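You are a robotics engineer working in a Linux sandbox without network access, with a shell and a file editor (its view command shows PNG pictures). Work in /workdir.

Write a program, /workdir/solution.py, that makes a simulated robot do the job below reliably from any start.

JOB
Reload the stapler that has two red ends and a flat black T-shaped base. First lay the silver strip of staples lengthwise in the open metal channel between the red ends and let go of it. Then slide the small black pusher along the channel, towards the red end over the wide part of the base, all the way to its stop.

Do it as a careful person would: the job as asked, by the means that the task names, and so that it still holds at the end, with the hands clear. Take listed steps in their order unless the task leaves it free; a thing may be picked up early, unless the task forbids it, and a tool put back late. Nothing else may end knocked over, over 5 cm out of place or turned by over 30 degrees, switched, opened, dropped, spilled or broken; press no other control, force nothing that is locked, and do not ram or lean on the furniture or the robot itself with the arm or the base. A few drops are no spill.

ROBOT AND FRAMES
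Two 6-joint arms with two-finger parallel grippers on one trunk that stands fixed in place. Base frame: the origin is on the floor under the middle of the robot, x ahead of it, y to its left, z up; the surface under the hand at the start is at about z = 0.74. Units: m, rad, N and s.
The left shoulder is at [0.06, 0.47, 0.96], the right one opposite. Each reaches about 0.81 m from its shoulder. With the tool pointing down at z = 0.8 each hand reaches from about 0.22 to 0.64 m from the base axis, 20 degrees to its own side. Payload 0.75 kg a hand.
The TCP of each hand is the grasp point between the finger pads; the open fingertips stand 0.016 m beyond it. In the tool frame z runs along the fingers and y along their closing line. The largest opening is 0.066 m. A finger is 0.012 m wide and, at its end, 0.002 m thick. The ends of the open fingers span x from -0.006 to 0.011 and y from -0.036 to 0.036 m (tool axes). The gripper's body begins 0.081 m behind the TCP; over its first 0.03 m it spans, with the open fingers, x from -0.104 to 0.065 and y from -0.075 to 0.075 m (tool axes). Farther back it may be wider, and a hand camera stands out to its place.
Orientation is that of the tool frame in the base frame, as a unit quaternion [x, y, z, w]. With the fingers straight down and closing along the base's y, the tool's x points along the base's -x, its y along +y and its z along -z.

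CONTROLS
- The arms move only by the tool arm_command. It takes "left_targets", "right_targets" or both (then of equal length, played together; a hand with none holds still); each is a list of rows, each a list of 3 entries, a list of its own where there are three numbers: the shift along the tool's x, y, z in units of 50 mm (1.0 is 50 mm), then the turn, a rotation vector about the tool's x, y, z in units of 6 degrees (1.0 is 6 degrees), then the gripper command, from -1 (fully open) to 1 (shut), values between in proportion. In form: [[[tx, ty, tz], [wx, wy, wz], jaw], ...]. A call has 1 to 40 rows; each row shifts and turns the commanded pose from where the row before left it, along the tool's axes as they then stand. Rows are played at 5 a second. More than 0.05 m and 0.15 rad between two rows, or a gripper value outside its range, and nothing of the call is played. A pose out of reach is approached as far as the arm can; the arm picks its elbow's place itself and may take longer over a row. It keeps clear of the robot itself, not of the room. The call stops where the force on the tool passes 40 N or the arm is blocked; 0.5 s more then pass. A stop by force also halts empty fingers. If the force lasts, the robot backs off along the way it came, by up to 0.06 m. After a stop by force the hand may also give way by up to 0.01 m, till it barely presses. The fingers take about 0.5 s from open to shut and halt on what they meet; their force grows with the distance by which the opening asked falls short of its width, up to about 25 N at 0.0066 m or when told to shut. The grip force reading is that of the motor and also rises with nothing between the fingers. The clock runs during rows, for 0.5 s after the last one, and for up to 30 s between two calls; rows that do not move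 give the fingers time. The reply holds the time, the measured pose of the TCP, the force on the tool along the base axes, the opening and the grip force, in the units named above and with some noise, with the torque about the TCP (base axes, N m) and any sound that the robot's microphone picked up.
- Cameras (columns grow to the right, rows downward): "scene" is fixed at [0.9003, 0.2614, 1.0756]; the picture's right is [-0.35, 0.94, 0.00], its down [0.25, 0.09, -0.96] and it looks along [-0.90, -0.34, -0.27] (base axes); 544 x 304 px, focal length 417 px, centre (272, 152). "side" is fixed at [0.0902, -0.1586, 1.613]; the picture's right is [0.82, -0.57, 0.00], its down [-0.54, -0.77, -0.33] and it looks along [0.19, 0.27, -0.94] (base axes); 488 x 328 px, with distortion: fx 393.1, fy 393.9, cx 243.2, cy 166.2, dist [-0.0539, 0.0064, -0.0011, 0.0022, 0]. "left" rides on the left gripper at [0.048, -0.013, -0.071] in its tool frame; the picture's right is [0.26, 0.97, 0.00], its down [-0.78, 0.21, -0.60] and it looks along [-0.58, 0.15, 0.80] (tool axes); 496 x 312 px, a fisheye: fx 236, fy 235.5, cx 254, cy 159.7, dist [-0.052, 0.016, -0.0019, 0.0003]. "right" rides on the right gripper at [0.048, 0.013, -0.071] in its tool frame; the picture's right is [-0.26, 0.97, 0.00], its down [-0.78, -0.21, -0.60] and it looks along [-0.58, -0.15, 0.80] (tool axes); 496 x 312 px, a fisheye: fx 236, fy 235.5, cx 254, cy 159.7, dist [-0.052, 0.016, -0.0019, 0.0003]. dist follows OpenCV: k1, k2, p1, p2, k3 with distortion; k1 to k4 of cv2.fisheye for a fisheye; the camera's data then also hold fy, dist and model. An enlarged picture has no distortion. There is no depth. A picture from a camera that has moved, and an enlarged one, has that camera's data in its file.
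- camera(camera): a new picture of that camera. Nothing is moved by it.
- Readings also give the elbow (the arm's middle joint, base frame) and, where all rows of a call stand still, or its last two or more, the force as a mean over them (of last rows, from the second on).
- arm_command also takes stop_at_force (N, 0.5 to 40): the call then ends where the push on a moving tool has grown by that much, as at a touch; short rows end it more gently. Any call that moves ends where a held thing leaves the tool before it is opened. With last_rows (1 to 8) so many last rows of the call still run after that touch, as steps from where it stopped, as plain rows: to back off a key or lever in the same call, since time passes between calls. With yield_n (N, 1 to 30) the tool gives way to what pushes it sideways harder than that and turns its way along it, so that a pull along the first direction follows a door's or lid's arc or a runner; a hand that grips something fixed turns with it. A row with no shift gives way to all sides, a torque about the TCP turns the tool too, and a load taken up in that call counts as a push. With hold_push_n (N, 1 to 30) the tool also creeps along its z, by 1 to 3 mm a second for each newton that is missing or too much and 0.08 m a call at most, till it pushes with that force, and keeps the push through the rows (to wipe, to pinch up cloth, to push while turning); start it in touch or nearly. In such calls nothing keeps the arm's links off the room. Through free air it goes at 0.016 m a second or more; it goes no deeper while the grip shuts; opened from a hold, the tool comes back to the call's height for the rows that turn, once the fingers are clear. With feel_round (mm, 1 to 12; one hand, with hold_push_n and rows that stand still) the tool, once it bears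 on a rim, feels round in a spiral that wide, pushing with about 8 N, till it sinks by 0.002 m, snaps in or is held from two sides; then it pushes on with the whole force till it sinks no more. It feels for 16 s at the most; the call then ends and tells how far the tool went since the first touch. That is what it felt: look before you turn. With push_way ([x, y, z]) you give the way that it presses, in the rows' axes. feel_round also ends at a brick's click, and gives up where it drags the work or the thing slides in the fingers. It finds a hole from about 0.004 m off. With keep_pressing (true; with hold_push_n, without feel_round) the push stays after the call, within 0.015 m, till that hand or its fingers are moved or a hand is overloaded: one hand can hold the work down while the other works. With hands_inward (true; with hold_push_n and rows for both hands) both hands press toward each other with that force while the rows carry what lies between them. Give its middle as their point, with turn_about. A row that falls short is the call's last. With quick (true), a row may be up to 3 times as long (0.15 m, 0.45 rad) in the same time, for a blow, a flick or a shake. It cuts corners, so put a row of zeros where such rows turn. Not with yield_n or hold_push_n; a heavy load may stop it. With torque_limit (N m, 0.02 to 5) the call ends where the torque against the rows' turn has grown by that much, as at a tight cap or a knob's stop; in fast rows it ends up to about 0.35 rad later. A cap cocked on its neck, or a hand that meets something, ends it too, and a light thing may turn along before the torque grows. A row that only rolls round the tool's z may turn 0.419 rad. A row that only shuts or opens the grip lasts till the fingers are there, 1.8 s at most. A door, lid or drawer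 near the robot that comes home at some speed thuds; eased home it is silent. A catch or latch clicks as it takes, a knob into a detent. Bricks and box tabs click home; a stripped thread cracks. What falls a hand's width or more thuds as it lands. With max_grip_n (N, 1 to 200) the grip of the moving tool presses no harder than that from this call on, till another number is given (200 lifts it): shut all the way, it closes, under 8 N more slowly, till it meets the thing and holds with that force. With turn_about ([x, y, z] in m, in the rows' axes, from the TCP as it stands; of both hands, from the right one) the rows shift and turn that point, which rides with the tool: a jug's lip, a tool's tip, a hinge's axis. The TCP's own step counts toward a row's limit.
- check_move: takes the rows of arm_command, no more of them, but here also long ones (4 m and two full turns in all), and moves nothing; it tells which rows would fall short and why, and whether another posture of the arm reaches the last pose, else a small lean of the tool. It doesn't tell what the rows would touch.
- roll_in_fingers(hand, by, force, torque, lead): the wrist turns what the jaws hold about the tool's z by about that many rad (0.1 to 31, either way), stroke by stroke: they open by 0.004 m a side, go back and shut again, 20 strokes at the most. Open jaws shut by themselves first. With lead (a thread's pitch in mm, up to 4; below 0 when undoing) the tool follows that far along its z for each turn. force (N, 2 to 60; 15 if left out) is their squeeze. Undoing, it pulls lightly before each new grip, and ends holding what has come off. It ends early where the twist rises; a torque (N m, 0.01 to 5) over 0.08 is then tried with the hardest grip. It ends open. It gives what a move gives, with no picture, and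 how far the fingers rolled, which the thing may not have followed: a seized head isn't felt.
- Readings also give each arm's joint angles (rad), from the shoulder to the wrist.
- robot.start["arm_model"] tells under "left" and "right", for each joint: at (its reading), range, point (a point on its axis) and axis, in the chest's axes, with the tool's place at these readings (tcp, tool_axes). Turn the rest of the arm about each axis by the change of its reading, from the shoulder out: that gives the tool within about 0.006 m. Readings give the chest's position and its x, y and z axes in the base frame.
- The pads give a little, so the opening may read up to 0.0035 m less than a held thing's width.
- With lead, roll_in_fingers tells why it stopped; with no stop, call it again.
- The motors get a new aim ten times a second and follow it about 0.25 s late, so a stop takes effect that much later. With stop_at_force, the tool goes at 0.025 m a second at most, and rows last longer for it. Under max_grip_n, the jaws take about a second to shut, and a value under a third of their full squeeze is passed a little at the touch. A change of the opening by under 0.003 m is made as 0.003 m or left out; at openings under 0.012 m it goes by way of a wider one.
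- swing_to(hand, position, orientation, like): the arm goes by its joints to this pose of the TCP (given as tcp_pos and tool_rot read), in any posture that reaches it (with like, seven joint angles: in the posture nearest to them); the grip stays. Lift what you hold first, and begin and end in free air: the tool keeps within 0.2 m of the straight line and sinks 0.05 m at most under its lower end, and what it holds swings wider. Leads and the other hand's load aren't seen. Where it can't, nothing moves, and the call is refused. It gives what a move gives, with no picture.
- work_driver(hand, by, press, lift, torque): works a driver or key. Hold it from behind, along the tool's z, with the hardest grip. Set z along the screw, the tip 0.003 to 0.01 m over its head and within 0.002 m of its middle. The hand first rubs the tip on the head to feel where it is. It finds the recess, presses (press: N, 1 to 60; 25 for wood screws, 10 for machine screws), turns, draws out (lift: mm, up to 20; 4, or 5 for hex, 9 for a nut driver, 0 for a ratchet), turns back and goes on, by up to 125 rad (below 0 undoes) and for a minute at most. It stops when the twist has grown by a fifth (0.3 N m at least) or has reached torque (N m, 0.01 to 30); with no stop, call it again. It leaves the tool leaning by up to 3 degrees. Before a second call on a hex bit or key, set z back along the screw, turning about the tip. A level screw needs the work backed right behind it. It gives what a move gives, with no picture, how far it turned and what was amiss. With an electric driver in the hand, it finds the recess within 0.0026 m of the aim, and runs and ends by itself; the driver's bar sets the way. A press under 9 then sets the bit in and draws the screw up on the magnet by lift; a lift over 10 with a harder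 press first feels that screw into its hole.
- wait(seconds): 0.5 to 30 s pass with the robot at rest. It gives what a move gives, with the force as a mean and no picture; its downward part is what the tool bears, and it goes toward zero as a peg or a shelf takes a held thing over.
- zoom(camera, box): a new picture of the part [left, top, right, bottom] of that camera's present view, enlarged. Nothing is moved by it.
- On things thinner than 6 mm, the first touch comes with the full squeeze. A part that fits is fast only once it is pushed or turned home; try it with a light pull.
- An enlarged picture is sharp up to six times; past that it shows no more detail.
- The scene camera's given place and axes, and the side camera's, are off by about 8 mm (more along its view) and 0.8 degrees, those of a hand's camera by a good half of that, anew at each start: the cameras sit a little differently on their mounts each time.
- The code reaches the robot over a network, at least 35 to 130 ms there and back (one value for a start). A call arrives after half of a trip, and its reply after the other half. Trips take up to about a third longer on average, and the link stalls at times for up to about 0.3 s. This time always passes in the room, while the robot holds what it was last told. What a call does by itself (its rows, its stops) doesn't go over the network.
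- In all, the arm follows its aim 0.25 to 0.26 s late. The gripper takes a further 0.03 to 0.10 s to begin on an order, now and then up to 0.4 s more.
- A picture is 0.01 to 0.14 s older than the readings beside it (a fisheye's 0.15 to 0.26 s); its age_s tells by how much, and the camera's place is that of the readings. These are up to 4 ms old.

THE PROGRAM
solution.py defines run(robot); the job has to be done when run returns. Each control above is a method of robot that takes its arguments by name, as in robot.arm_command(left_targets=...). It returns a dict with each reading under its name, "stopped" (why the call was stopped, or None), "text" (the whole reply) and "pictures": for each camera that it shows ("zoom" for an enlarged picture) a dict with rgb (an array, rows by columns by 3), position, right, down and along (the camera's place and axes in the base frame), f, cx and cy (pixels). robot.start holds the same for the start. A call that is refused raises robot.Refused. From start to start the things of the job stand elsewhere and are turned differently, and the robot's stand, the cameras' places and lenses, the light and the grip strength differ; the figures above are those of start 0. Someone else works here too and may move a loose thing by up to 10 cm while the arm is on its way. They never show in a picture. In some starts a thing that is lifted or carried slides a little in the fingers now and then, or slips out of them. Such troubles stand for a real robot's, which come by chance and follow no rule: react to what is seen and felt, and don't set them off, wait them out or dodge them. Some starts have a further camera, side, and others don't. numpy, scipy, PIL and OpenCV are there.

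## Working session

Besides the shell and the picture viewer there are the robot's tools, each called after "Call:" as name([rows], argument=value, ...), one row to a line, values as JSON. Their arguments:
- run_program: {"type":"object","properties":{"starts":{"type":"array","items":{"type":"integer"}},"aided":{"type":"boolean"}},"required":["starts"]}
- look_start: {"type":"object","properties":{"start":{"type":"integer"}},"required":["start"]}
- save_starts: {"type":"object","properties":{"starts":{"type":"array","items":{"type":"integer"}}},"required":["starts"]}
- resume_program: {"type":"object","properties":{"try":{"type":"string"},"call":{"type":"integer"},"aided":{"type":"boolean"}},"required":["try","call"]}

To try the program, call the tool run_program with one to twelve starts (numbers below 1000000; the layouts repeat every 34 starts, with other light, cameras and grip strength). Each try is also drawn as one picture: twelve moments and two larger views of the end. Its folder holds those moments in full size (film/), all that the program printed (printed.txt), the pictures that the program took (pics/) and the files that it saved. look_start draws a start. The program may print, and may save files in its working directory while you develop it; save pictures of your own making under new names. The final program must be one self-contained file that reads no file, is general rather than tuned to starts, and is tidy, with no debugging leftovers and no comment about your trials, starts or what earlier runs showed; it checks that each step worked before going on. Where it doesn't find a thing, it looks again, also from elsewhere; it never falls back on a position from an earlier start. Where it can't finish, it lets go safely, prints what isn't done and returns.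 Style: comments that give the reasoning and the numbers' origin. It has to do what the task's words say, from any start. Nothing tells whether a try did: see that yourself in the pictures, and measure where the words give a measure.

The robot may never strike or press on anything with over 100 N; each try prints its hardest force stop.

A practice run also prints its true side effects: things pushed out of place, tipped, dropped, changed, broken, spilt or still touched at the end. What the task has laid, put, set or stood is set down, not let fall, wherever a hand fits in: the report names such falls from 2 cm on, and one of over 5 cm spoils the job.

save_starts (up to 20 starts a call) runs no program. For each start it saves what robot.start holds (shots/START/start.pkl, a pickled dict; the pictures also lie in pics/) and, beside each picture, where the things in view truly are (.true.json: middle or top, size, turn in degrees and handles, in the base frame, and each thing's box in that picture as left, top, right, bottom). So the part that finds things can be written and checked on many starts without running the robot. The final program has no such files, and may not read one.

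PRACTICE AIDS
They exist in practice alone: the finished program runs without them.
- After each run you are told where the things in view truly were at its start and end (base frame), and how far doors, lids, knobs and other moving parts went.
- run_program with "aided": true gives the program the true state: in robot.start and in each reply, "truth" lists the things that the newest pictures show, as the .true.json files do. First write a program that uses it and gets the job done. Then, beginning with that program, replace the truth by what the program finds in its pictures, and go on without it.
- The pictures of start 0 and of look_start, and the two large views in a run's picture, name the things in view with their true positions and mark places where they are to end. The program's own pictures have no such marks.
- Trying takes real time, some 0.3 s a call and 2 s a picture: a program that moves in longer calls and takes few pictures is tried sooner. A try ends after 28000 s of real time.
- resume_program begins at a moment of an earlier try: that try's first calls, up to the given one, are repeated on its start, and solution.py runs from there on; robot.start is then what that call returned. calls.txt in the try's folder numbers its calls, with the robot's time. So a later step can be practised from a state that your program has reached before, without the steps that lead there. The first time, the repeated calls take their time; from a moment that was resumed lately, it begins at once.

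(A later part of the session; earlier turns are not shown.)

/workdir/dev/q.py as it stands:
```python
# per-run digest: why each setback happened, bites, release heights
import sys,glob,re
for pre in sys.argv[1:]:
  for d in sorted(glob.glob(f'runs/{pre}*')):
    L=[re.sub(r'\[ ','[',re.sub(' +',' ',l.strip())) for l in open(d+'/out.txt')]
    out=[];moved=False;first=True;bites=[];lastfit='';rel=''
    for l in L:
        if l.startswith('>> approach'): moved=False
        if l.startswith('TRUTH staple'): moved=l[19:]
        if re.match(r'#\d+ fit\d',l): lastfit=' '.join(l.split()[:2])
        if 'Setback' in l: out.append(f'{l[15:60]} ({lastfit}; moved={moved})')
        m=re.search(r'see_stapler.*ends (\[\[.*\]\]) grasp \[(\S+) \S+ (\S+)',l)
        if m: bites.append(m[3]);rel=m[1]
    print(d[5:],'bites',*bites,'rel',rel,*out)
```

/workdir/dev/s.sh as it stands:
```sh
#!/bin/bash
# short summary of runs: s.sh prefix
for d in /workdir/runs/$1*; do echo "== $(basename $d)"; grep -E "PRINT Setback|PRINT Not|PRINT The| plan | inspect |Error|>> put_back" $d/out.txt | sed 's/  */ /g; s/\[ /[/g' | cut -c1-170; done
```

Call:
run_program(starts=[46,47,48,49,50,51,52,53,54,55,59,77], aided=true)

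```text
start 46: the program ran to its end; ended at 131 s after 71 calls; force stops 0; side effects: none; picture: runs/018_start46/film.png
truly, at the start (base frame, m): staple strip middle [0.282, 0.282, 0.744], turned 0.0 degrees; booklet stapler staple channel top [0.34, -0.08, 0.776], turned 180.0 degrees; booklet stapler staple pusher middle [0.34, -0.15, 0.793], slid to 0.0 (shut 0.0, open 0.046); rubber stamp middle [0.5, -0.27, 0.753], turned -90.0 degrees; rubber stamp middle [0.44, -0.34, 0.753], turned -84.0 degrees; booklet stapler arm middle [0.34, -0.01, 0.785], turned to -0.0 degrees (shut 0.0, open 5.0); booklet stapler middle [0.34, -0.05, 0.765], turned 180.0 degrees; card blank middle [0.46, 0.26, 0.741], turned -91.0 degrees; ink cube middle [0.54, 0.12, 0.755], turned -100.0 degrees; gift tag middle [0.633, -0.19, 0.741], turned -85.0 degrees; open ink pad middle [0.62, -0.32, 0.747], turned -90.0 degrees; gift tag middle [0.633, -0.1, 0.741], turned -94.0 degrees; envelope middle [0.46, -0.49, 0.741], turned -88.0 degrees; card blank middle [0.46, 0.42, 0.741], turned -88.0 degrees
truly, at the end (base frame, m): staple strip middle [0.34, -0.048, 0.78], turned 0.0 degrees; booklet stapler staple channel top [0.341, -0.08, 0.776], turned -180.0 degrees; booklet stapler staple pusher middle [0.341, -0.104, 0.793], slid to 0.046 (shut 0.0, open 0.046); rubber stamp middle [0.44, -0.34, 0.753], turned -84.0 degrees; card blank middle [0.46, 0.42, 0.741], turned -88.0 degrees; envelope middle [0.46, -0.49, 0.741], turned -88.0 degrees; card scrap middle [0.47, 0.59, 0.741], turned -80.0 degrees; card blank middle [0.46, 0.26, 0.741], turned -91.0 degrees; rubber stamp middle [0.5, -0.27, 0.753], turned -90.0 degrees; card scrap middle [0.46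, 0.67, 0.742], turned -65.0 degrees; powdered card middle [0.47, -0.67, 0.741], turned -92.0 degrees; card scrap middle [0.47, 0.68, 0.741], turned -110.0 degrees; die press die lid middle [0.6, 0.626, 0.8], turned to -0.7 degrees (shut 0.0, open 115.0); die press cutting plate middle [0.6, 0.63, 0.791], slid to 0.0 (shut 0.0, open 0.28); card scrap middle [0.64, -0.45, 0.741], turned -105.0 degrees; open ink pad middle [0.62, -0.32, 0.747], turned -90.0 degrees
truly, parts that move: booklet stapler staple pusher slides from 0 (shut) to 46 (open) mm: 0 at the start, 0 to 46 on the way, 46 at the end; booklet stapler arm turns from 0 (shut) to 5 (open) degrees: -0 at the start, -0 to -0 on the way, -0 at the end; die press die lid turns from 0 (shut) to 115 (open) degrees: -0.7 at the start, -0.7 to -0.7 on the way, -0.7 at the end; die press cutting plate slides from 0 (shut) to 280 (open) mm: 0 at the start, 0 to 0 on the way, 0 at the end; stamp platform lid turns from 0 (shut) to 168 (open) degrees: -0.8 at the start, -0.8 to -0.8 on the way, -0.8 at the end
Setback: the strip is not where it was
Done: the strip lies in the channel and the pusher is at its stop.

start 47: the program ran to its end; ended at 114 s after 67 calls; force stops 0; side effects: none; picture: runs/018_start47/film.png
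truly, at the start (base frame, m): staple strip middle [0.384, 0.292, 0.744], turned 92.0 degrees; booklet stapler staple channel top [0.39, -0.08, 0.776], turned 180.0 degrees; booklet stapler staple pusher middle [0.39, -0.15, 0.793], slid to 0.0 (shut 0.0, open 0.046); booklet stapler arm middle [0.39, -0.01, 0.785], turned to -0.0 degrees (shut 0.0, open 5.0); booklet stapler middle [0.39, -0.05, 0.765], turned 180.0 degrees; rubber stamp middle [0.55, -0.27, 0.753], turned -90.0 degrees; rubber stamp middle [0.49, -0.34, 0.753], turned -84.0 degrees; card blank middle [0.51, 0.26, 0.741], turned -91.0 degrees; ink cube middle [0.59, 0.12, 0.755], turned -100.0 degrees; gift tag middle [0.683, -0.19, 0.741], turned -85.0 degrees; gift tag middle [0.683, -0.1, 0.741], turned -94.0 degrees; card blank middle [0.51, 0.42, 0.741], turned -88.0 degrees; open ink pad middle [0.67, -0.32, 0.747], turned -90.0 degrees; envelope middle [0.51, -0.49, 0.741], turned -88.0 degrees; card blank middle [0.67, 0.3, 0.741], turned -91.0 degrees
truly, at the end (base frame, m): staple strip middle [0.392, -0.048, 0.78], turned 180.0 degrees; booklet stapler staple channel top [0.39, -0.08, 0.776], turned 180.0 degrees; booklet stapler staple pusher middle [0.39, -0.104, 0.793], slid to 0.046 (shut 0.0, open 0.046); rubber stamp middle [0.49, -0.34, 0.753], turned -84.0 degrees; card blank middle [0.51, 0.42, 0.741], turned -88.0 degrees; envelope middle [0.51, -0.49, 0.741], turned -88.0 degrees; card scrap middle [0.52, 0.59, 0.741], turned -80.0 degrees; card blank middle [0.51, 0.26, 0.741], turned -91.0 degrees; rubber stamp middle [0.55, -0.27, 0.753], turned -90.0 degrees; card scrap middle [0.51, 0.67, 0.742], turned -65.0 degrees; powdered card middle [0.52, -0.67, 0.741],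 turned -92.0 degrees; card scrap middle [0.52, 0.68, 0.741], turned -110.0 degrees; die press die lid middle [0.65, 0.626, 0.8], turned to -0.7 degrees (shut 0.0, open 115.0); die press cutting plate middle [0.65, 0.63, 0.791], slid to 0.0 (shut 0.0, open 0.28); card scrap middle [0.69, -0.45, 0.741], turned -105.0 degrees; open ink pad middle [0.67, -0.32, 0.747], turned -90.0 degrees
truly, parts that move: booklet stapler staple pusher slides from 0 (shut) to 46 (open) mm: 0 at the start, 0 to 46 on the way, 46 at the end; booklet stapler arm turns from 0 (shut) to 5 (open) degrees: -0 at the start, -0 to -0 on the way, -0 at the end; die press die lid turns from 0 (shut) to 115 (open) degrees: -0.7 at the start, -0.7 to -0.7 on the way, -0.7 at the end; die press cutting plate slides from 0 (shut) to 280 (open) mm: 0 at the start, 0 to 0 on the way, 0 at the end; stamp platform lid turns from 0 (shut) to 168 (open) degrees: -0.8 at the start, -0.8 to -0.8 on the way, -0.8 at the end
Done: the strip lies in the channel and the pusher is at its stop.

start 48: the program ran to its end; ended at 119 s after 76 calls; force stops 0; side effects: none; picture: runs/018_start48/film.png
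truly, at the start (base frame, m): staple strip middle [0.226, 0.273, 0.744], turned -58.0 degrees; booklet stapler staple channel top [0.34, -0.08, 0.776], turned 180.0 degrees; booklet stapler staple pusher middle [0.34, -0.15, 0.793], slid to 0.0 (shut 0.0, open 0.046); booklet stapler arm middle [0.34, -0.01, 0.785], turned to -0.0 degrees (shut 0.0, open 5.0); ink cube middle [0.54, 0.12, 0.755], turned -100.0 degrees; booklet stapler middle [0.34, -0.05, 0.765], turned 180.0 degrees; card blank middle [0.46, 0.26, 0.741], turned -91.0 degrees; rubber stamp middle [0.5, -0.27, 0.753], turned -90.0 degrees; rubber stamp middle [0.44, -0.34, 0.753], turned -84.0 degrees; card blank middle [0.62, 0.3, 0.741], turned -91.0 degrees; stamp platform lid middle [0.702, 0.09, 0.762], turned to -0.8 degrees (shut 0.0, open 168.0); gift tag middle [0.633, -0.19, 0.741], turned -85.0 degrees; stamp platform middle [0.71, 0.09, 0.753], turned -90.0 degrees; open ink pad middle [0.62, -0.32, 0.747], turned -90.0 degrees; card blank middle [0.46, 0.42, 0.741], turned -88.0 degrees; gift tag middle [0.633, -0.1, 0.741], turned -94.0 degrees
truly, at the end (base frame, m): staple strip middle [0.34, -0.048, 0.78], turned 0.0 degrees; booklet stapler staple channel top [0.34, -0.08, 0.776], turned 180.0 degrees; booklet stapler staple pusher middle [0.34, -0.104, 0.793], slid to 0.046 (shut 0.0, open 0.046); envelope middle [0.46, -0.49, 0.741], turned -88.0 degrees; card blank middle [0.46, 0.42, 0.741], turned -88.0 degrees; rubber stamp middle [0.44, -0.34, 0.753], turned -84.0 degrees; card scrap middle [0.47, 0.59, 0.741], turned -80.0 degrees; card blank middle [0.46, 0.26, 0.741], turned -91.0 degrees; rubber stamp middle [0.5, -0.27, 0.753], turned -90.0 degrees; card scrap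 middle [0.46, 0.67, 0.742], turned -65.0 degrees; powdered card middle [0.47, -0.67, 0.741], turned -92.0 degrees; card scrap middle [0.47, 0.68, 0.741], turned -110.0 degrees; die press die lid middle [0.6, 0.626, 0.8], turned to -0.7 degrees (shut 0.0, open 115.0); die press cutting plate middle [0.6, 0.63, 0.791], slid to 0.0 (shut 0.0, open 0.28); card scrap middle [0.64, -0.45, 0.741], turned -105.0 degrees; open ink pad middle [0.62, -0.32, 0.747], turned -90.0 degrees
truly, parts that move: booklet stapler staple pusher slides from 0 (shut) to 46 (open) mm: 0 at the start, 0 to 46 on the way, 46 at the end; booklet stapler arm turns from 0 (shut) to 5 (open) degrees: -0 at the start, -0 to -0 on the way, -0 at the end; stamp platform lid turns from 0 (shut) to 168 (open) degrees: -0.8 at the start, -0.8 to -0.8 on the way, -0.8 at the end; die press die lid turns from 0 (shut) to 115 (open) degrees: -0.7 at the start, -0.7 to -0.7 on the way, -0.7 at the end; die press cutting plate slides from 0 (shut) to 280 (open) mm: 0 at the start, 0 to 0 on the way, 0 at the end
Done: the strip lies in the channel and the pusher is at its stop.

start 49: the program ran to its end; ended at 193 s after 102 calls; force stops 0; side effects: none; picture: runs/018_start49/film.png
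truly, at the start (base frame, m): staple strip middle [0.541, 0.251, 0.744], turned -155.0 degrees; booklet stapler staple channel top [0.396, -0.085, 0.776], turned 135.0 degrees; booklet stapler staple pusher middle [0.346, -0.134, 0.793], slid to 0.0 (shut 0.0, open 0.046); rubber stamp middle [0.375, -0.332, 0.753], turned -135.0 degrees; rubber stamp middle [0.283, -0.339, 0.753], turned -129.0 degrees; booklet stapler arm middle [0.446, -0.035, 0.785], turned to -0.0 degrees (shut 0.0, open 5.0); booklet stapler middle [0.417, -0.064, 0.765], turned 135.0 degrees; gift tag middle [0.526, -0.37, 0.741], turned -130.0 degrees; open ink pad middle [0.424, -0.453, 0.747], turned -135.0 degrees; gift tag middle [0.589, -0.306, 0.741], turned -139.0 degrees; envelope middle [0.191, -0.46, 0.741], turned -133.0 degrees; ink cube middle [0.679, -0.085, 0.755], turned -145.0 degrees; eyelet press lever middle [0.708, -0.453, 0.941], turned to -0.0 degrees (shut 0.0, open 46.0); card scrap middle [0.346, -0.559, 0.741], turned -150.0 degrees
truly, at the end (base frame, m): staple strip middle [0.419, -0.062, 0.78], turned -45.0 degrees; booklet stapler staple channel top [0.396, -0.085, 0.776], turned 135.0 degrees; booklet stapler staple pusher middle [0.379, -0.102, 0.793], slid to 0.046 (shut 0.0, open 0.046); open ink pad middle [0.424, -0.453, 0.747], turned -135.0 degrees; rubber stamp middle [0.283, -0.339, 0.753], turned -129.0 degrees; rubber stamp middle [0.375, -0.332, 0.753], turned -135.0 degrees; card scrap middle [0.346, -0.559, 0.741], turned -150.0 degrees; envelope middle [0.191, -0.46, 0.741], turned -133.0 degrees; gift tag middle [0.526, -0.37, 0.741], turned -130.0 degrees; corner rounder lever middle [0.558, -0.646, 0.912], turned to -0.0 degrees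 (shut 0.0, open 46.0); wax seal stamp middle [0.318, -0.7, 0.782], turned -135.0 degrees; corner rounder ram middle [0.571, -0.655, 0.822], slid to -0.0 (shut 0.0, open 0.024); wax spoon middle [0.437, -0.719, 0.796], turned -135.0 degrees; corner rounder middle [0.566, -0.594, 0.8], turned -127.0 degrees; gift tag middle [0.589, -0.306, 0.741], turned -139.0 degrees; powdered card middle [0.071, -0.594, 0.741], turned -137.0 degrees
truly, parts that move: booklet stapler staple pusher slides from 0 (shut) to 46 (open) mm: 0 at the start, 0 to 46 on the way, 46 at the end; booklet stapler arm turns from 0 (shut) to 5 (open) degrees: -0 at the start, -0 to -0 on the way, -0 at the end; eyelet press lever turns from 0 (shut) to 46 (open) degrees: -0 at the start, -0 to -0 on the way, -0 at the end; corner rounder lever turns from 0 (shut) to 46 (open) degrees: -0 at the start, -0 to -0 on the way, -0 at the end; corner rounder ram slides from 0 (shut) to 24 (open) mm: -0 at the start, -0 to -0 on the way, -0 at the end; stamp platform lid turns from 0 (shut) to 168 (open) degrees: -0.8 at the start, -0.8 to -0.8 on the way, -0.8 at the end
Setback: the strip is not where it was
Done: the strip lies in the channel and the pusher is at its stop.

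start 50: the program ran to its end; ended at 121 s after 70 calls; force stops 0; side effects: none; picture: runs/018_start50/film.png
truly, at the start (base frame, m): staple strip middle [0.399, 0.274, 0.744], turned -26.0 degrees; booklet stapler staple channel top [0.39, -0.08, 0.776], turned 180.0 degrees; booklet stapler staple pusher middle [0.39, -0.15, 0.793], slid to 0.0 (shut 0.0, open 0.046); booklet stapler arm middle [0.39, -0.01, 0.785], turned to -0.0 degrees (shut 0.0, open 5.0); booklet stapler middle [0.39, -0.05, 0.765], turned 180.0 degrees; rubber stamp middle [0.55, -0.27, 0.753], turned -90.0 degrees; rubber stamp middle [0.49, -0.34, 0.753], turned -84.0 degrees; card blank middle [0.51, 0.26, 0.741], turned -91.0 degrees; ink cube middle [0.59, 0.12, 0.755], turned -100.0 degrees; gift tag middle [0.683, -0.19, 0.741], turned -85.0 degrees; gift tag middle [0.683, -0.1, 0.741], turned -94.0 degrees; open ink pad middle [0.67, -0.32, 0.747], turned -90.0 degrees; envelope middle [0.51, -0.49, 0.741], turned -88.0 degrees; card blank middle [0.51, 0.42, 0.741], turned -88.0 degrees
truly, at the end (base frame, m): staple strip middle [0.39, -0.048, 0.78], turned 0.0 degrees; booklet stapler staple channel top [0.39, -0.08, 0.776], turned 180.0 degrees; booklet stapler staple pusher middle [0.39, -0.104, 0.793], slid to 0.046 (shut 0.0, open 0.046); rubber stamp middle [0.49, -0.34, 0.753], turned -84.0 degrees; card blank middle [0.51, 0.42, 0.741], turned -88.0 degrees; envelope middle [0.51, -0.49, 0.741], turned -88.0 degrees; card scrap middle [0.52, 0.59, 0.741], turned -80.0 degrees; card blank middle [0.51, 0.26, 0.741], turned -91.0 degrees; rubber stamp middle [0.55, -0.27, 0.753], turned -90.0 degrees; card scrap middle [0.51, 0.67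, 0.742], turned -65.0 degrees; powdered card middle [0.52, -0.67, 0.741], turned -92.0 degrees; card scrap middle [0.52, 0.68, 0.741], turned -110.0 degrees; die press die lid middle [0.65, 0.626, 0.8], turned to -0.7 degrees (shut 0.0, open 115.0); die press cutting plate middle [0.65, 0.63, 0.791], slid to 0.0 (shut 0.0, open 0.28); open ink pad middle [0.67, -0.32, 0.747], turned -90.0 degrees; card scrap middle [0.69, -0.45, 0.741], turned -105.0 degrees
truly, parts that move: booklet stapler staple pusher slides from 0 (shut) to 46 (open) mm: 0 at the start, 0 to 46 on the way, 46 at the end; booklet stapler arm turns from 0 (shut) to 5 (open) degrees: -0 at the start, -0 to 0.1 on the way, -0 at the end; die press die lid turns from 0 (shut) to 115 (open) degrees: -0.7 at the start, -0.7 to -0.7 on the way, -0.7 at the end; die press cutting plate slides from 0 (shut) to 280 (open) mm: 0 at the start, 0 to 0 on the way, 0 at the end; stamp platform lid turns from 0 (shut) to 168 (open) degrees: -0.8 at the start, -0.8 to -0.8 on the way, -0.8 at the end
Setback: the strip is not where it was
Done: the strip lies in the channel and the pusher is at its stop.

start 51: the program ran to its end; ended at 123 s after 76 calls; force stops 0; side effects: none; picture: runs/018_start51/film.png
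truly, at the start (base frame, m): staple strip middle [0.313, 0.26, 0.744], turned -89.0 degrees; booklet stapler staple channel top [0.34, -0.08, 0.776], turned 180.0 degrees; booklet stapler staple pusher middle [0.34, -0.15, 0.793], slid to 0.0 (shut 0.0, open 0.046); booklet stapler arm middle [0.34, -0.01, 0.785], turned to -0.0 degrees (shut 0.0, open 5.0); rubber stamp middle [0.5, -0.27, 0.753], turned -90.0 degrees; booklet stapler middle [0.34, -0.05, 0.765], turned 180.0 degrees; rubber stamp middle [0.44, -0.34, 0.753], turned -84.0 degrees; gift tag middle [0.633, -0.19, 0.741], turned -85.0 degrees; gift tag middle [0.633, -0.1, 0.741], turned -94.0 degrees; open ink pad middle [0.62, -0.32, 0.747], turned -90.0 degrees; ink cube middle [0.54, 0.12, 0.755], turned -100.0 degrees; card blank middle [0.46, 0.26, 0.741], turned -91.0 degrees; envelope middle [0.46, -0.49, 0.741], turned -88.0 degrees; card scrap middle [0.64, -0.45, 0.741], turned -105.0 degrees; eyelet press lever middle [0.821, -0.12, 0.941], turned to -0.0 degrees (shut 0.0, open 46.0)
truly, at the end (base frame, m): staple strip middle [0.34, -0.048, 0.78], turned 0.0 degrees; booklet stapler staple channel top [0.34, -0.08, 0.776], turned 180.0 degrees; booklet stapler staple pusher middle [0.34, -0.104, 0.793], slid to 0.0459 (shut 0.0, open 0.046); rubber stamp middle [0.44, -0.34, 0.753], turned -84.0 degrees; card blank middle [0.46, 0.42, 0.741], turned -88.0 degrees; envelope middle [0.46, -0.49, 0.741], turned -88.0 degrees; card scrap middle [0.47, 0.59, 0.741], turned -80.0 degrees; rubber stamp middle [0.5, -0.27, 0.753], turned -90.0 degrees; card blank middle [0.46, 0.26, 0.741], turned -91.0 degrees; card scrap middle [0.46, 0.67, 0.742], turned -65.0 degrees; powdered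 card middle [0.47, -0.67, 0.741], turned -92.0 degrees; card scrap middle [0.47, 0.68, 0.741], turned -110.0 degrees; die press die lid middle [0.6, 0.626, 0.8], turned to -0.7 degrees (shut 0.0, open 115.0); die press cutting plate middle [0.6, 0.63, 0.791], slid to 0.0 (shut 0.0, open 0.28); card scrap middle [0.64, -0.45, 0.741], turned -105.0 degrees; open ink pad middle [0.62, -0.32, 0.747], turned -90.0 degrees
truly, parts that move: booklet stapler staple pusher slides from 0 (shut) to 46 (open) mm: 0 at the start, 0 to 45.9 on the way, 45.9 at the end; booklet stapler arm turns from 0 (shut) to 5 (open) degrees: -0 at the start, -0 to -0 on the way, -0 at the end; eyelet press lever turns from 0 (shut) to 46 (open) degrees: -0 at the start, -0 to -0 on the way, -0 at the end; die press die lid turns from 0 (shut) to 115 (open) degrees: -0.7 at the start, -0.7 to -0.7 on the way, -0.7 at the end; die press cutting plate slides from 0 (shut) to 280 (open) mm: 0 at the start, 0 to 0 on the way, 0 at the end; stamp platform lid turns from 0 (shut) to 168 (open) degrees: -0.8 at the start, -0.8 to -0.8 on the way, -0.8 at the end
Done: the strip lies in the channel and the pusher is at its stop.

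start 52: the program ran to its end; ended at 116 s after 69 calls; force stops 0; side effects: none; picture: runs/018_start52/film.png
truly, at the start (base frame, m): staple strip middle [0.33, 0.362, 0.744], turned -18.0 degrees; booklet stapler staple channel top [0.39, -0.03, 0.776], turned 180.0 degrees; booklet stapler staple pusher middle [0.39, -0.1, 0.793], slid to 0.0 (shut 0.0, open 0.046); booklet stapler arm middle [0.39, 0.04, 0.785], turned to -0.0 degrees (shut 0.0, open 5.0); booklet stapler middle [0.39, 0.0, 0.765], turned 180.0 degrees; card blank middle [0.51, 0.31, 0.741], turned -91.0 degrees; ink cube middle [0.59, 0.17, 0.755], turned -100.0 degrees; rubber stamp middle [0.49, -0.29, 0.753], turned -84.0 degrees; rubber stamp middle [0.55, -0.22, 0.753], turned -90.0 degrees; card blank middle [0.51, 0.47, 0.741], turned -88.0 degrees; card blank middle [0.67, 0.35, 0.741], turned -91.0 degrees; gift tag middle [0.683, -0.14, 0.741], turned -85.0 degrees; gift tag middle [0.683, -0.05, 0.741], turned -94.0 degrees
truly, at the end (base frame, m): staple strip middle [0.389, 0.002, 0.78], turned 0.0 degrees; booklet stapler staple channel top [0.389, -0.03, 0.776], turned 180.0 degrees; booklet stapler staple pusher middle [0.389, -0.054, 0.793], slid to 0.046 (shut 0.0, open 0.046); card blank middle [0.51, 0.47, 0.741], turned -88.0 degrees; envelope middle [0.51, -0.44, 0.741], turned -88.0 degrees; rubber stamp middle [0.49, -0.29, 0.753], turned -84.0 degrees; card blank middle [0.51, 0.31, 0.741], turned -91.0 degrees; powdered card middle [0.52, -0.62, 0.741], turned -92.0 degrees; card scrap middle [0.52, 0.64, 0.741], turned -80.0 degrees; rubber stamp middle [0.55, -0.22, 0.753], turned -90.0 degrees; card scrap middle [0.51, 0.72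, 0.742], turned -65.0 degrees; card scrap middle [0.52, 0.73, 0.741], turned -110.0 degrees; card blank middle [0.67, 0.35, 0.741], turned -91.0 degrees; die press die lid middle [0.65, 0.676, 0.8], turned to -0.7 degrees (shut 0.0, open 115.0); card scrap middle [0.69, -0.4, 0.741], turned -105.0 degrees; die press cutting plate middle [0.65, 0.68, 0.791], slid to 0.0 (shut 0.0, open 0.28)
truly, parts that move: booklet stapler staple pusher slides from 0 (shut) to 46 (open) mm: 0 at the start, 0 to 46 on the way, 46 at the end; booklet stapler arm turns from 0 (shut) to 5 (open) degrees: -0 at the start, -0 to -0 on the way, -0 at the end; die press die lid turns from 0 (shut) to 115 (open) degrees: -0.7 at the start, -0.7 to -0.7 on the way, -0.7 at the end; die press cutting plate slides from 0 (shut) to 280 (open) mm: 0 at the start, 0 to 0 on the way, 0 at the end; stamp platform lid turns from 0 (shut) to 168 (open) degrees: -0.8 at the start, -0.8 to -0.8 on the way, -0.8 at the end
Done: the strip lies in the channel and the pusher is at its stop.

start 53: the program ran to its end; ended at 108 s after 60 calls; force stops 0; side effects: none; picture: runs/018_start53/film.png
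truly, at the start (base frame, m): staple strip middle [0.341, 0.176, 0.744], turned -8.0 degrees; booklet stapler staple channel top [0.39, -0.08, 0.776], turned 180.0 degrees; booklet stapler staple pusher middle [0.39, -0.15, 0.793], slid to 0.0 (shut 0.0, open 0.046); booklet stapler arm middle [0.39, -0.01, 0.785], turned to -0.0 degrees (shut 0.0, open 5.0); booklet stapler middle [0.39, -0.05, 0.765], turned 180.0 degrees; rubber stamp middle [0.55, -0.27, 0.753], turned -90.0 degrees; rubber stamp middle [0.49, -0.34, 0.753], turned -84.0 degrees; ink cube middle [0.59, 0.12, 0.755], turned -100.0 degrees; card blank middle [0.51, 0.26, 0.741], turned -91.0 degrees; gift tag middle [0.683, -0.19, 0.741], turned -85.0 degrees; gift tag middle [0.683, -0.1, 0.741], turned -94.0 degrees; open ink pad middle [0.67, -0.32, 0.747], turned -90.0 degrees; envelope middle [0.51, -0.49, 0.741], turned -88.0 degrees
truly, at the end (base frame, m): staple strip middle [0.39, -0.048, 0.78], turned 0.0 degrees; booklet stapler staple channel top [0.389, -0.08, 0.776], turned 180.0 degrees; booklet stapler staple pusher middle [0.389, -0.104, 0.793], slid to 0.046 (shut 0.0, open 0.046); rubber stamp middle [0.49, -0.34, 0.753], turned -84.0 degrees; envelope middle [0.51, -0.49, 0.741], turned -88.0 degrees; card blank middle [0.51, 0.42, 0.741], turned -88.0 degrees; card scrap middle [0.52, 0.59, 0.741], turned -80.0 degrees; card blank middle [0.51, 0.26, 0.741], turned -91.0 degrees; rubber stamp middle [0.55, -0.27, 0.753], turned -90.0 degrees; card scrap middle [0.51, 0.67, 0.742], turned -65.0 degrees; powdered card middle [0.52, -0.67, 0.741], turned -92.0 degrees; card scrap middle [0.52, 0.68, 0.741], turned -110.0 degrees; die press die lid middle [0.65, 0.626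, 0.8], turned to -0.7 degrees (shut 0.0, open 115.0); die press cutting plate middle [0.65, 0.63, 0.791], slid to 0.0 (shut 0.0, open 0.28); card scrap middle [0.69, -0.45, 0.741], turned -105.0 degrees; open ink pad middle [0.67, -0.32, 0.747], turned -90.0 degrees
truly, parts that move: booklet stapler staple pusher slides from 0 (shut) to 46 (open) mm: 0 at the start, 0 to 46 on the way, 46 at the end; booklet stapler arm turns from 0 (shut) to 5 (open) degrees: -0 at the start, -0 to -0 on the way, -0 at the end; die press die lid turns from 0 (shut) to 115 (open) degrees: -0.7 at the start, -0.7 to -0.7 on the way, -0.7 at the end; die press cutting plate slides from 0 (shut) to 280 (open) mm: 0 at the start, 0 to 0 on the way, 0 at the end; stamp platform lid turns from 0 (shut) to 168 (open) degrees: -0.8 at the start, -0.8 to -0.8 on the way, -0.8 at the end
Done: the strip lies in the channel and the pusher is at its stop.

start 54: the program ran to its end; ended at 113 s after 61 calls; force stops 0; side effects: none; picture: runs/018_start54/film.png
truly, at the start (base frame, m): staple strip middle [0.248, 0.189, 0.744], turned 24.0 degrees; booklet stapler staple channel top [0.34, -0.08, 0.776], turned 180.0 degrees; booklet stapler staple pusher middle [0.34, -0.15, 0.793], slid to 0.0 (shut 0.0, open 0.046); rubber stamp middle [0.5, -0.27, 0.753], turned -90.0 degrees; booklet stapler arm middle [0.34, -0.01, 0.785], turned to -0.0 degrees (shut 0.0, open 5.0); rubber stamp middle [0.44, -0.34, 0.753], turned -84.0 degrees; card blank middle [0.46, 0.26, 0.741], turned -91.0 degrees; ink cube middle [0.54, 0.12, 0.755], turned -100.0 degrees; booklet stapler middle [0.34, -0.05, 0.765], turned 180.0 degrees; gift tag middle [0.633, -0.19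, 0.741], turned -85.0 degrees; open ink pad middle [0.62, -0.32, 0.747], turned -90.0 degrees; gift tag middle [0.633, -0.1, 0.741], turned -94.0 degrees; card blank middle [0.46, 0.42, 0.741], turned -88.0 degrees; card blank middle [0.62, 0.3, 0.741], turned -91.0 degrees; envelope middle [0.46, -0.49, 0.741], turned -88.0 degrees; stamp platform lid middle [0.702, 0.09, 0.762], turned to -0.8 degrees (shut 0.0, open 168.0)
truly, at the end (base frame, m): staple strip middle [0.341, -0.048, 0.78], turned 180.0 degrees; booklet stapler staple channel top [0.339, -0.08, 0.776], turned 180.0 degrees; booklet stapler staple pusher middle [0.339, -0.104, 0.793], slid to 0.046 (shut 0.0, open 0.046); envelope middle [0.46, -0.49, 0.741], turned -88.0 degrees; rubber stamp middle [0.44, -0.34, 0.753], turned -84.0 degrees; card blank middle [0.46, 0.42, 0.741], turned -88.0 degrees; card scrap middle [0.47, 0.59, 0.741], turned -80.0 degrees; card blank middle [0.46, 0.26, 0.741], turned -91.0 degrees; rubber stamp middle [0.5, -0.27, 0.753], turned -90.0 degrees; card scrap middle [0.46, 0.67, 0.742], turned -65.0 degrees; powdered card middle [0.47, -0.67, 0.741], turned -92.0 degrees; card scrap middle [0.47, 0.68, 0.741], turned -110.0 degrees; die press die lid middle [0.6, 0.626, 0.8], turned to -0.7 degrees (shut 0.0, open 115.0); die press cutting plate middle [0.6, 0.63, 0.791], slid to 0.0 (shut 0.0, open 0.28); card scrap middle [0.64, -0.45, 0.741], turned -105.0 degrees; open ink pad middle [0.62, -0.32, 0.747], turned -90.0 degrees
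truly, parts that move: booklet stapler staple pusher slides from 0 (shut) to 46 (open) mm: 0 at the start, 0 to 46 on the way, 46 at the end; booklet stapler arm turns from 0 (shut) to 5 (open) degrees: -0 at the start, -0 to -0 on the way, -0 at the end; stamp platform lid turns from 0 (shut) to 168 (open) degrees: -0.8 at the start, -0.8 to -0.8 on the way, -0.8 at the end; die press die lid turns from 0 (shut) to 115 (open) degrees: -0.7 at the start, -0.7 to -0.7 on the way, -0.7 at the end; die press cutting plate slides from 0 (shut) to 280 (open) mm: 0 at the start, 0 to 0 on the way, 0 at the end
Done: the strip lies in the channel and the pusher is at its stop.

start 55: the program ran to its end; ended at 108 s after 66 calls; force stops 0; side effects: none; picture: runs/018_start55/film.png
truly, at the start (base frame, m): staple strip middle [0.233, 0.187, 0.744], turned -64.0 degrees; booklet stapler staple channel top [0.34, -0.08, 0.776], turned 180.0 degrees; booklet stapler staple pusher middle [0.34, -0.15, 0.793], slid to 0.0 (shut 0.0, open 0.046); booklet stapler arm middle [0.34, -0.01, 0.785], turned to -0.0 degrees (shut 0.0, open 5.0); booklet stapler middle [0.34, -0.05, 0.765], turned 180.0 degrees; ink cube middle [0.54, 0.12, 0.755], turned -100.0 degrees; card blank middle [0.46, 0.26, 0.741], turned -91.0 degrees; rubber stamp middle [0.44, -0.34, 0.753], turned -84.0 degrees; rubber stamp middle [0.5, -0.27, 0.753], turned -90.0 degrees; gift tag middle [0.633, -0.1, 0.741], turned -94.0 degrees; open ink pad middle [0.62, -0.32, 0.747], turned -90.0 degrees; stamp platform lid middle [0.702, 0.09, 0.762], turned to -0.8 degrees (shut 0.0, open 168.0); gift tag middle [0.633, -0.19, 0.741], turned -85.0 degrees; envelope middle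 [0.46, -0.49, 0.741], turned -88.0 degrees; card blank middle [0.62, 0.3, 0.741], turned -91.0 degrees; stamp platform middle [0.71, 0.09, 0.753], turned -90.0 degrees
truly, at the end (base frame, m): staple strip middle [0.34, -0.048, 0.78], turned 0.0 degrees; booklet stapler staple channel top [0.34, -0.08, 0.776], turned 180.0 degrees; booklet stapler staple pusher middle [0.34, -0.104, 0.793], slid to 0.046 (shut 0.0, open 0.046); rubber stamp middle [0.44, -0.34, 0.753], turned -84.0 degrees; card blank middle [0.46, 0.42, 0.741], turned -88.0 degrees; envelope middle [0.46, -0.49, 0.741], turned -88.0 degrees; card scrap middle [0.47, 0.59, 0.741], turned -80.0 degrees; rubber stamp middle [0.5, -0.27, 0.753], turned -90.0 degrees; card blank middle [0.46, 0.26, 0.741], turned -91.0 degrees; card scrap middle [0.46, 0.67, 0.742], turned -65.0 degrees; powdered card middle [0.47, -0.67, 0.741], turned -92.0 degrees; card scrap middle [0.47, 0.68, 0.741], turned -110.0 degrees; die press die lid middle [0.6, 0.626, 0.8], turned to -0.7 degrees (shut 0.0, open 115.0); die press cutting plate middle [0.6, 0.63, 0.791], slid to 0.0 (shut 0.0, open 0.28); card scrap middle [0.64, -0.45, 0.741], turned -105.0 degrees; open ink pad middle [0.62, -0.32, 0.747], turned -90.0 degrees
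truly, parts that move: booklet stapler staple pusher slides from 0 (shut) to 46 (open) mm: 0 at the start, 0 to 46 on the way, 46 at the end; booklet stapler arm turns from 0 (shut) to 5 (open) degrees: -0 at the start, -0 to -0 on the way, -0 at the end; stamp platform lid turns from 0 (shut) to 168 (open) degrees: -0.8 at the start, -0.8 to -0.8 on the way, -0.8 at the end; die press die lid turns from 0 (shut) to 115 (open) degrees: -0.7 at the start, -0.7 to -0.7 on the way, -0.7 at the end; die press cutting plate slides from 0 (shut) to 280 (open) mm: 0 at the start, 0 to 0 on the way, 0 at the end; die press crank turns from 0 (shut) to 360 (open) degrees: 0 at the start, 0 to 0 on the way, 0 at the end
Done: the strip lies in the channel and the pusher is at its stop.

start 59: the program ran to its end; ended at 136 s after 85 calls; force stops 0; side effects: none; picture: runs/018_start59/film.png
truly, at the start (base frame, m): staple strip middle [0.251, 0.153, 0.744], turned -15.0 degrees; booklet stapler staple channel top [0.34, -0.13, 0.776], turned 180.0 degrees; booklet stapler staple pusher middle [0.34, -0.2, 0.793], slid to 0.0 (shut 0.0, open 0.046); booklet stapler arm middle [0.34, -0.06, 0.785], turned to -0.0 degrees (shut 0.0, open 5.0); rubber stamp middle [0.5, -0.32, 0.753], turned -90.0 degrees; rubber stamp middle [0.44, -0.39, 0.753], turned -84.0 degrees; booklet stapler middle [0.34, -0.1, 0.765], turned 180.0 degrees; gift tag middle [0.633, -0.24, 0.741], turned -85.0 degrees; open ink pad middle [0.62, -0.37, 0.747], turned -90.0 degrees; ink cube middle [0.54, 0.07, 0.755], turned -100.0 degrees; gift tag middle [0.633, -0.15, 0.741], turned -94.0 degrees; envelope middle [0.46, -0.54, 0.741], turned -88.0 degrees; card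 blank middle [0.46, 0.21, 0.741], turned -91.0 degrees
truly, at the end (base frame, m): staple strip middle [0.34, -0.097, 0.78], turned 0.0 degrees; booklet stapler staple channel top [0.34, -0.129, 0.776], turned 180.0 degrees; booklet stapler staple pusher middle [0.34, -0.153, 0.793], slid to 0.046 (shut 0.0, open 0.046); rubber stamp middle [0.44, -0.39, 0.753], turned -84.0 degrees; card blank middle [0.46, 0.37, 0.741], turned -88.0 degrees; envelope middle [0.46, -0.54, 0.741], turned -88.0 degrees; card scrap middle [0.47, 0.54, 0.741], turned -80.0 degrees; rubber stamp middle [0.5, -0.32, 0.753], turned -90.0 degrees; card scrap middle [0.46, 0.62, 0.742], turned -65.0 degrees; card scrap middle [0.47, 0.63, 0.741], turned -110.0 degrees; die press die lid middle [0.6, 0.576, 0.8], turned to -0.7 degrees (shut 0.0, open 115.0); die press cutting plate middle [0.6, 0.58, 0.791], slid to 0.0 (shut 0.0, open 0.28); card blank middle [0.46, 0.21, 0.741], turned -91.0 degrees; open ink pad middle [0.62, -0.37, 0.747], turned -90.0 degrees; powdered card middle [0.47, -0.72, 0.741], turned -92.0 degrees; card scrap middle [0.64, -0.5, 0.741], turned -105.0 degrees
truly, parts that move: booklet stapler staple pusher slides from 0 (shut) to 46 (open) mm: 0 at the start, 0 to 46 on the way, 46 at the end; booklet stapler arm turns from 0 (shut) to 5 (open) degrees: -0 at the start, -0 to -0 on the way, -0 at the end; die press die lid turns from 0 (shut) to 115 (open) degrees: -0.7 at the start, -0.7 to -0.7 on the way, -0.7 at the end; die press cutting plate slides from 0 (shut) to 280 (open) mm: 0 at the start, 0 to 0 on the way, 0 at the end; stamp platform lid turns from 0 (shut) to 168 (open) degrees: -0.8 at the start, -0.8 to -0.8 on the way, -0.8 at the end
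Setback: the strip is not where it was
Done: the strip lies in the channel and the pusher is at its stop.

start 77: the program ran to its end; ended at 171 s after 106 calls; force stops 0; side effects: none; picture: runs/018_start77/film.png
truly, at the start (base frame, m): staple strip middle [0.238, 0.239, 0.744], turned -16.0 degrees; booklet stapler staple channel top [0.34, -0.08, 0.776], turned 180.0 degrees; booklet stapler staple pusher middle [0.34, -0.15, 0.793], slid to 0.0 (shut 0.0, open 0.046); booklet stapler arm middle [0.34, -0.01, 0.785], turned to -0.0 degrees (shut 0.0, open 5.0); card blank middle [0.46, 0.26, 0.741], turned -91.0 degrees; ink cube middle [0.54, 0.12, 0.755], turned -100.0 degrees; booklet stapler middle [0.34, -0.05, 0.765], turned 180.0 degrees; rubber stamp middle [0.5, -0.27, 0.753], turned -90.0 degrees; card blank middle [0.46, 0.42, 0.741], turned -88.0 degrees; rubber stamp middle [0.44, -0.34, 0.753], turned -84.0 degrees; card blank middle [0.62, 0.3, 0.741], turned -91.0 degrees; stamp platform lid middle [0.702, 0.09, 0.762], turned to -0.8 degrees (shut 0.0, open 168.0); stamp platform middle [0.71, 0.09, 0.753], turned -90.0 degrees; gift tag middle [0.633, -0.1, 0.741], turned -94.0 degrees; gift tag middle [0.633, -0.19, 0.741], turned -85.0 degrees
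truly, at the end (base frame, m): staple strip middle [0.338, -0.048, 0.78], turned 0.0 degrees; booklet stapler staple channel top [0.339, -0.08, 0.776], turned 180.0 degrees; booklet stapler staple pusher middle [0.339, -0.104, 0.793], slid to 0.046 (shut 0.0, open 0.046); rubber stamp middle [0.44, -0.34, 0.753], turned -84.0 degrees; envelope middle [0.46, -0.49, 0.741], turned -88.0 degrees; card blank middle [0.46, 0.42, 0.741], turned -88.0 degrees; card scrap middle [0.47, 0.59, 0.741], turned -80.0 degrees; card blank middle [0.46, 0.26, 0.741], turned -91.0 degrees; rubber stamp middle [0.5, -0.27, 0.753], turned -90.0 degrees; powdered card middle [0.47, -0.67, 0.741], turned -92.0 degrees; card scrap middle [0.46, 0.67, 0.742], turned -65.0 degrees; card scrap middle [0.47, 0.68, 0.741], turned -110.0 degrees; die press die lid middle [0.6, 0.626, 0.8], turned to -0.7 degrees (shut 0.0, open 115.0); die press cutting plate middle [0.6, 0.63, 0.791], slid to 0.0 (shut 0.0, open 0.28); card scrap middle [0.64, -0.45, 0.741], turned -105.0 degrees; open ink pad middle [0.62, -0.32, 0.747], turned -90.0 degrees
truly, parts that move: booklet stapler staple pusher slides from 0 (shut) to 46 (open) mm: 0 at the start, 0 to 46 on the way, 46 at the end; booklet stapler arm turns from 0 (shut) to 5 (open) degrees: -0 at the start, -0 to -0 on the way, -0 at the end; stamp platform lid turns from 0 (shut) to 168 (open) degrees: -0.8 at the start, -0.8 to -0.8 on the way, -0.8 at the end; die press die lid turns from 0 (shut) to 115 (open) degrees: -0.7 at the start, -0.7 to -0.7 on the way, -0.7 at the end; die press cutting plate slides from 0 (shut) to 280 (open) mm: 0 at the start, 0 to 0 on the way, 0 at the end; die press crank turns from 0 (shut) to 360 (open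) degrees: 0 at the start, 0 to 0 on the way, 0 at the end
Setback: the strip is not where it was
Done: the strip lies in the channel and the pusher is at its stop.
```

```bash
cd /workdir && python3 dev/q.py 018 | cut -c1-260; dev/s.sh 018_start77; dev/s.sh 018_start59
```

```text
018_start46 bites -5.6 -5.6 -5.6 -5.6 rel [[30. -0.5 46.4] [-70. -0.2 46.3]] the strip is not where it was (#15 fit6; moved=[0.344, 0.223, 0.744] -1.0)
018_start47 bites -4.7 -4.6 -4.6 -4.7 rel [[28.7 -1.8 46.2] [-71.3 -1.7 46.8]]
018_start48 bites -4.4 -4.4 -4.4 -4.4 -4.4 rel [[28.8 0.6 47.4] [-71.2 1. 47.3]]
018_start49 bites -7.7 -7.7 -6.6 -6.6 -6.6 -6.5 rel [[31.1 -0.4 47.8] [-68.9 -0.7 47.2]] the strip is not where it was (#14 fit5; moved=[0.497, 0.213, 0.744] -157.0)
018_start50 bites -4.7 -4.7 -4.7 -4.7 rel [[28.8 0.1 47.4] [-71.2 0.2 47.6]] the strip is not where it was (#16 fit8; moved=[0.326, 0.281, 0.744] -26.0)
018_start51 bites -5.8 -5.8 -5.8 -5.8 -5.8 -5.8 rel [[31.1 -0.3 47.7] [-68.9 -0. 47.8]]
018_start52 bites -6. -6. -6. -6. -6. rel [[29.3 0.9 46.3] [-70.7 1.1 46.3]]
018_start53 bites -4. -4.1 -4.1 -4. rel [[30. 0.7 47.1] [-70. 0.5 46.6]]
018_start54 bites -5.4 -5.4 -5.4 -5.4 rel [[29.8 -0.7 46.6] [-70.2 -0.1 46.3]]
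018_start55 bites -4.7 -4.7 -4.7 -4.7 rel [[29.7 0.2 47.5] [-70.3 -0.1 47.6]]
018_start59 bites -4.9 -4.8 -4.8 -4.8 -4.9 -4.8 rel [[30.2 0.2 47.8] [-69.8 0. 47.8]] the strip is not where it was (#13 fit5; moved=[0.321, 0.132, 0.744] -16.0)
018_start77 bites -5.1 -5.1 -5.1 -5.1 -5.1 rel [[30.6 1.3 46.5] [-69.4 1.4 45.9]] the strip is not where it was (#19 fit9; moved=[0.18, 0.287, 0.744] -18.0)
== 018_start77
 plan left 4.14 strip [229.5 254.8 752.5 0. 0. -107.8] grasp [0. 0.2 -5. -8.3 -15.8 2.3] target [-20. 0. 54.8 0. 0. 180. ] cpu 1.4
PRINT Setback: the strip is not where it was
 plan left 1.51 strip [183.8 300. 748. 0. 0. 71.3] grasp [36.7 3.9 2.9 -0. -35. 108.7] target [90. 50. 0. 0. 0. 0.] cpu 0.4
 plan left 2.15 strip [268.8 343.1 748.5 -0. -0. -108.7] grasp [0. 0. -4.8 -0. -24. 0. ] target [-20. 0. 54.8 0. 0. 180. ] cpu 2.2
 inspect right travel -0.00075 loaded True ends [[-76.1 0.2 36. ] [23.9 0.2 36. ]] cpu 0.9
 inspect right travel 0.04625 loaded True ends [[-54. 0.9 35.4] [46. 1.2 36.9]] cpu 0.9
== 018_start59
 plan left 3.68 strip [248.7 172.8 748. 0. 0. -106.9] grasp [0. 0.3 -4.3 -8.7 -23.8 3.5] target [-20. 0. 54.8 0. 0. 180. ] cpu 1.9
PRINT Setback: the strip is not where it was
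 plan left 2.59 strip [315.7 150.2 748. 0. 0. -107.3] grasp [0. 0. -4.8 -0. -24. 0. ] target [-20. 0. 54.8 0. 0. 180. ] cpu 3.4
 inspect right travel -0.00025 loaded True ends [[-70.4 -0.6 36.2] [29.6 -0.8 35.7]] cpu 0.9
 inspect right travel 0.045 loaded True ends [[-47.8 -0.2 34.9] [52.2 -0.3 35.4]] cpu 0.9
```

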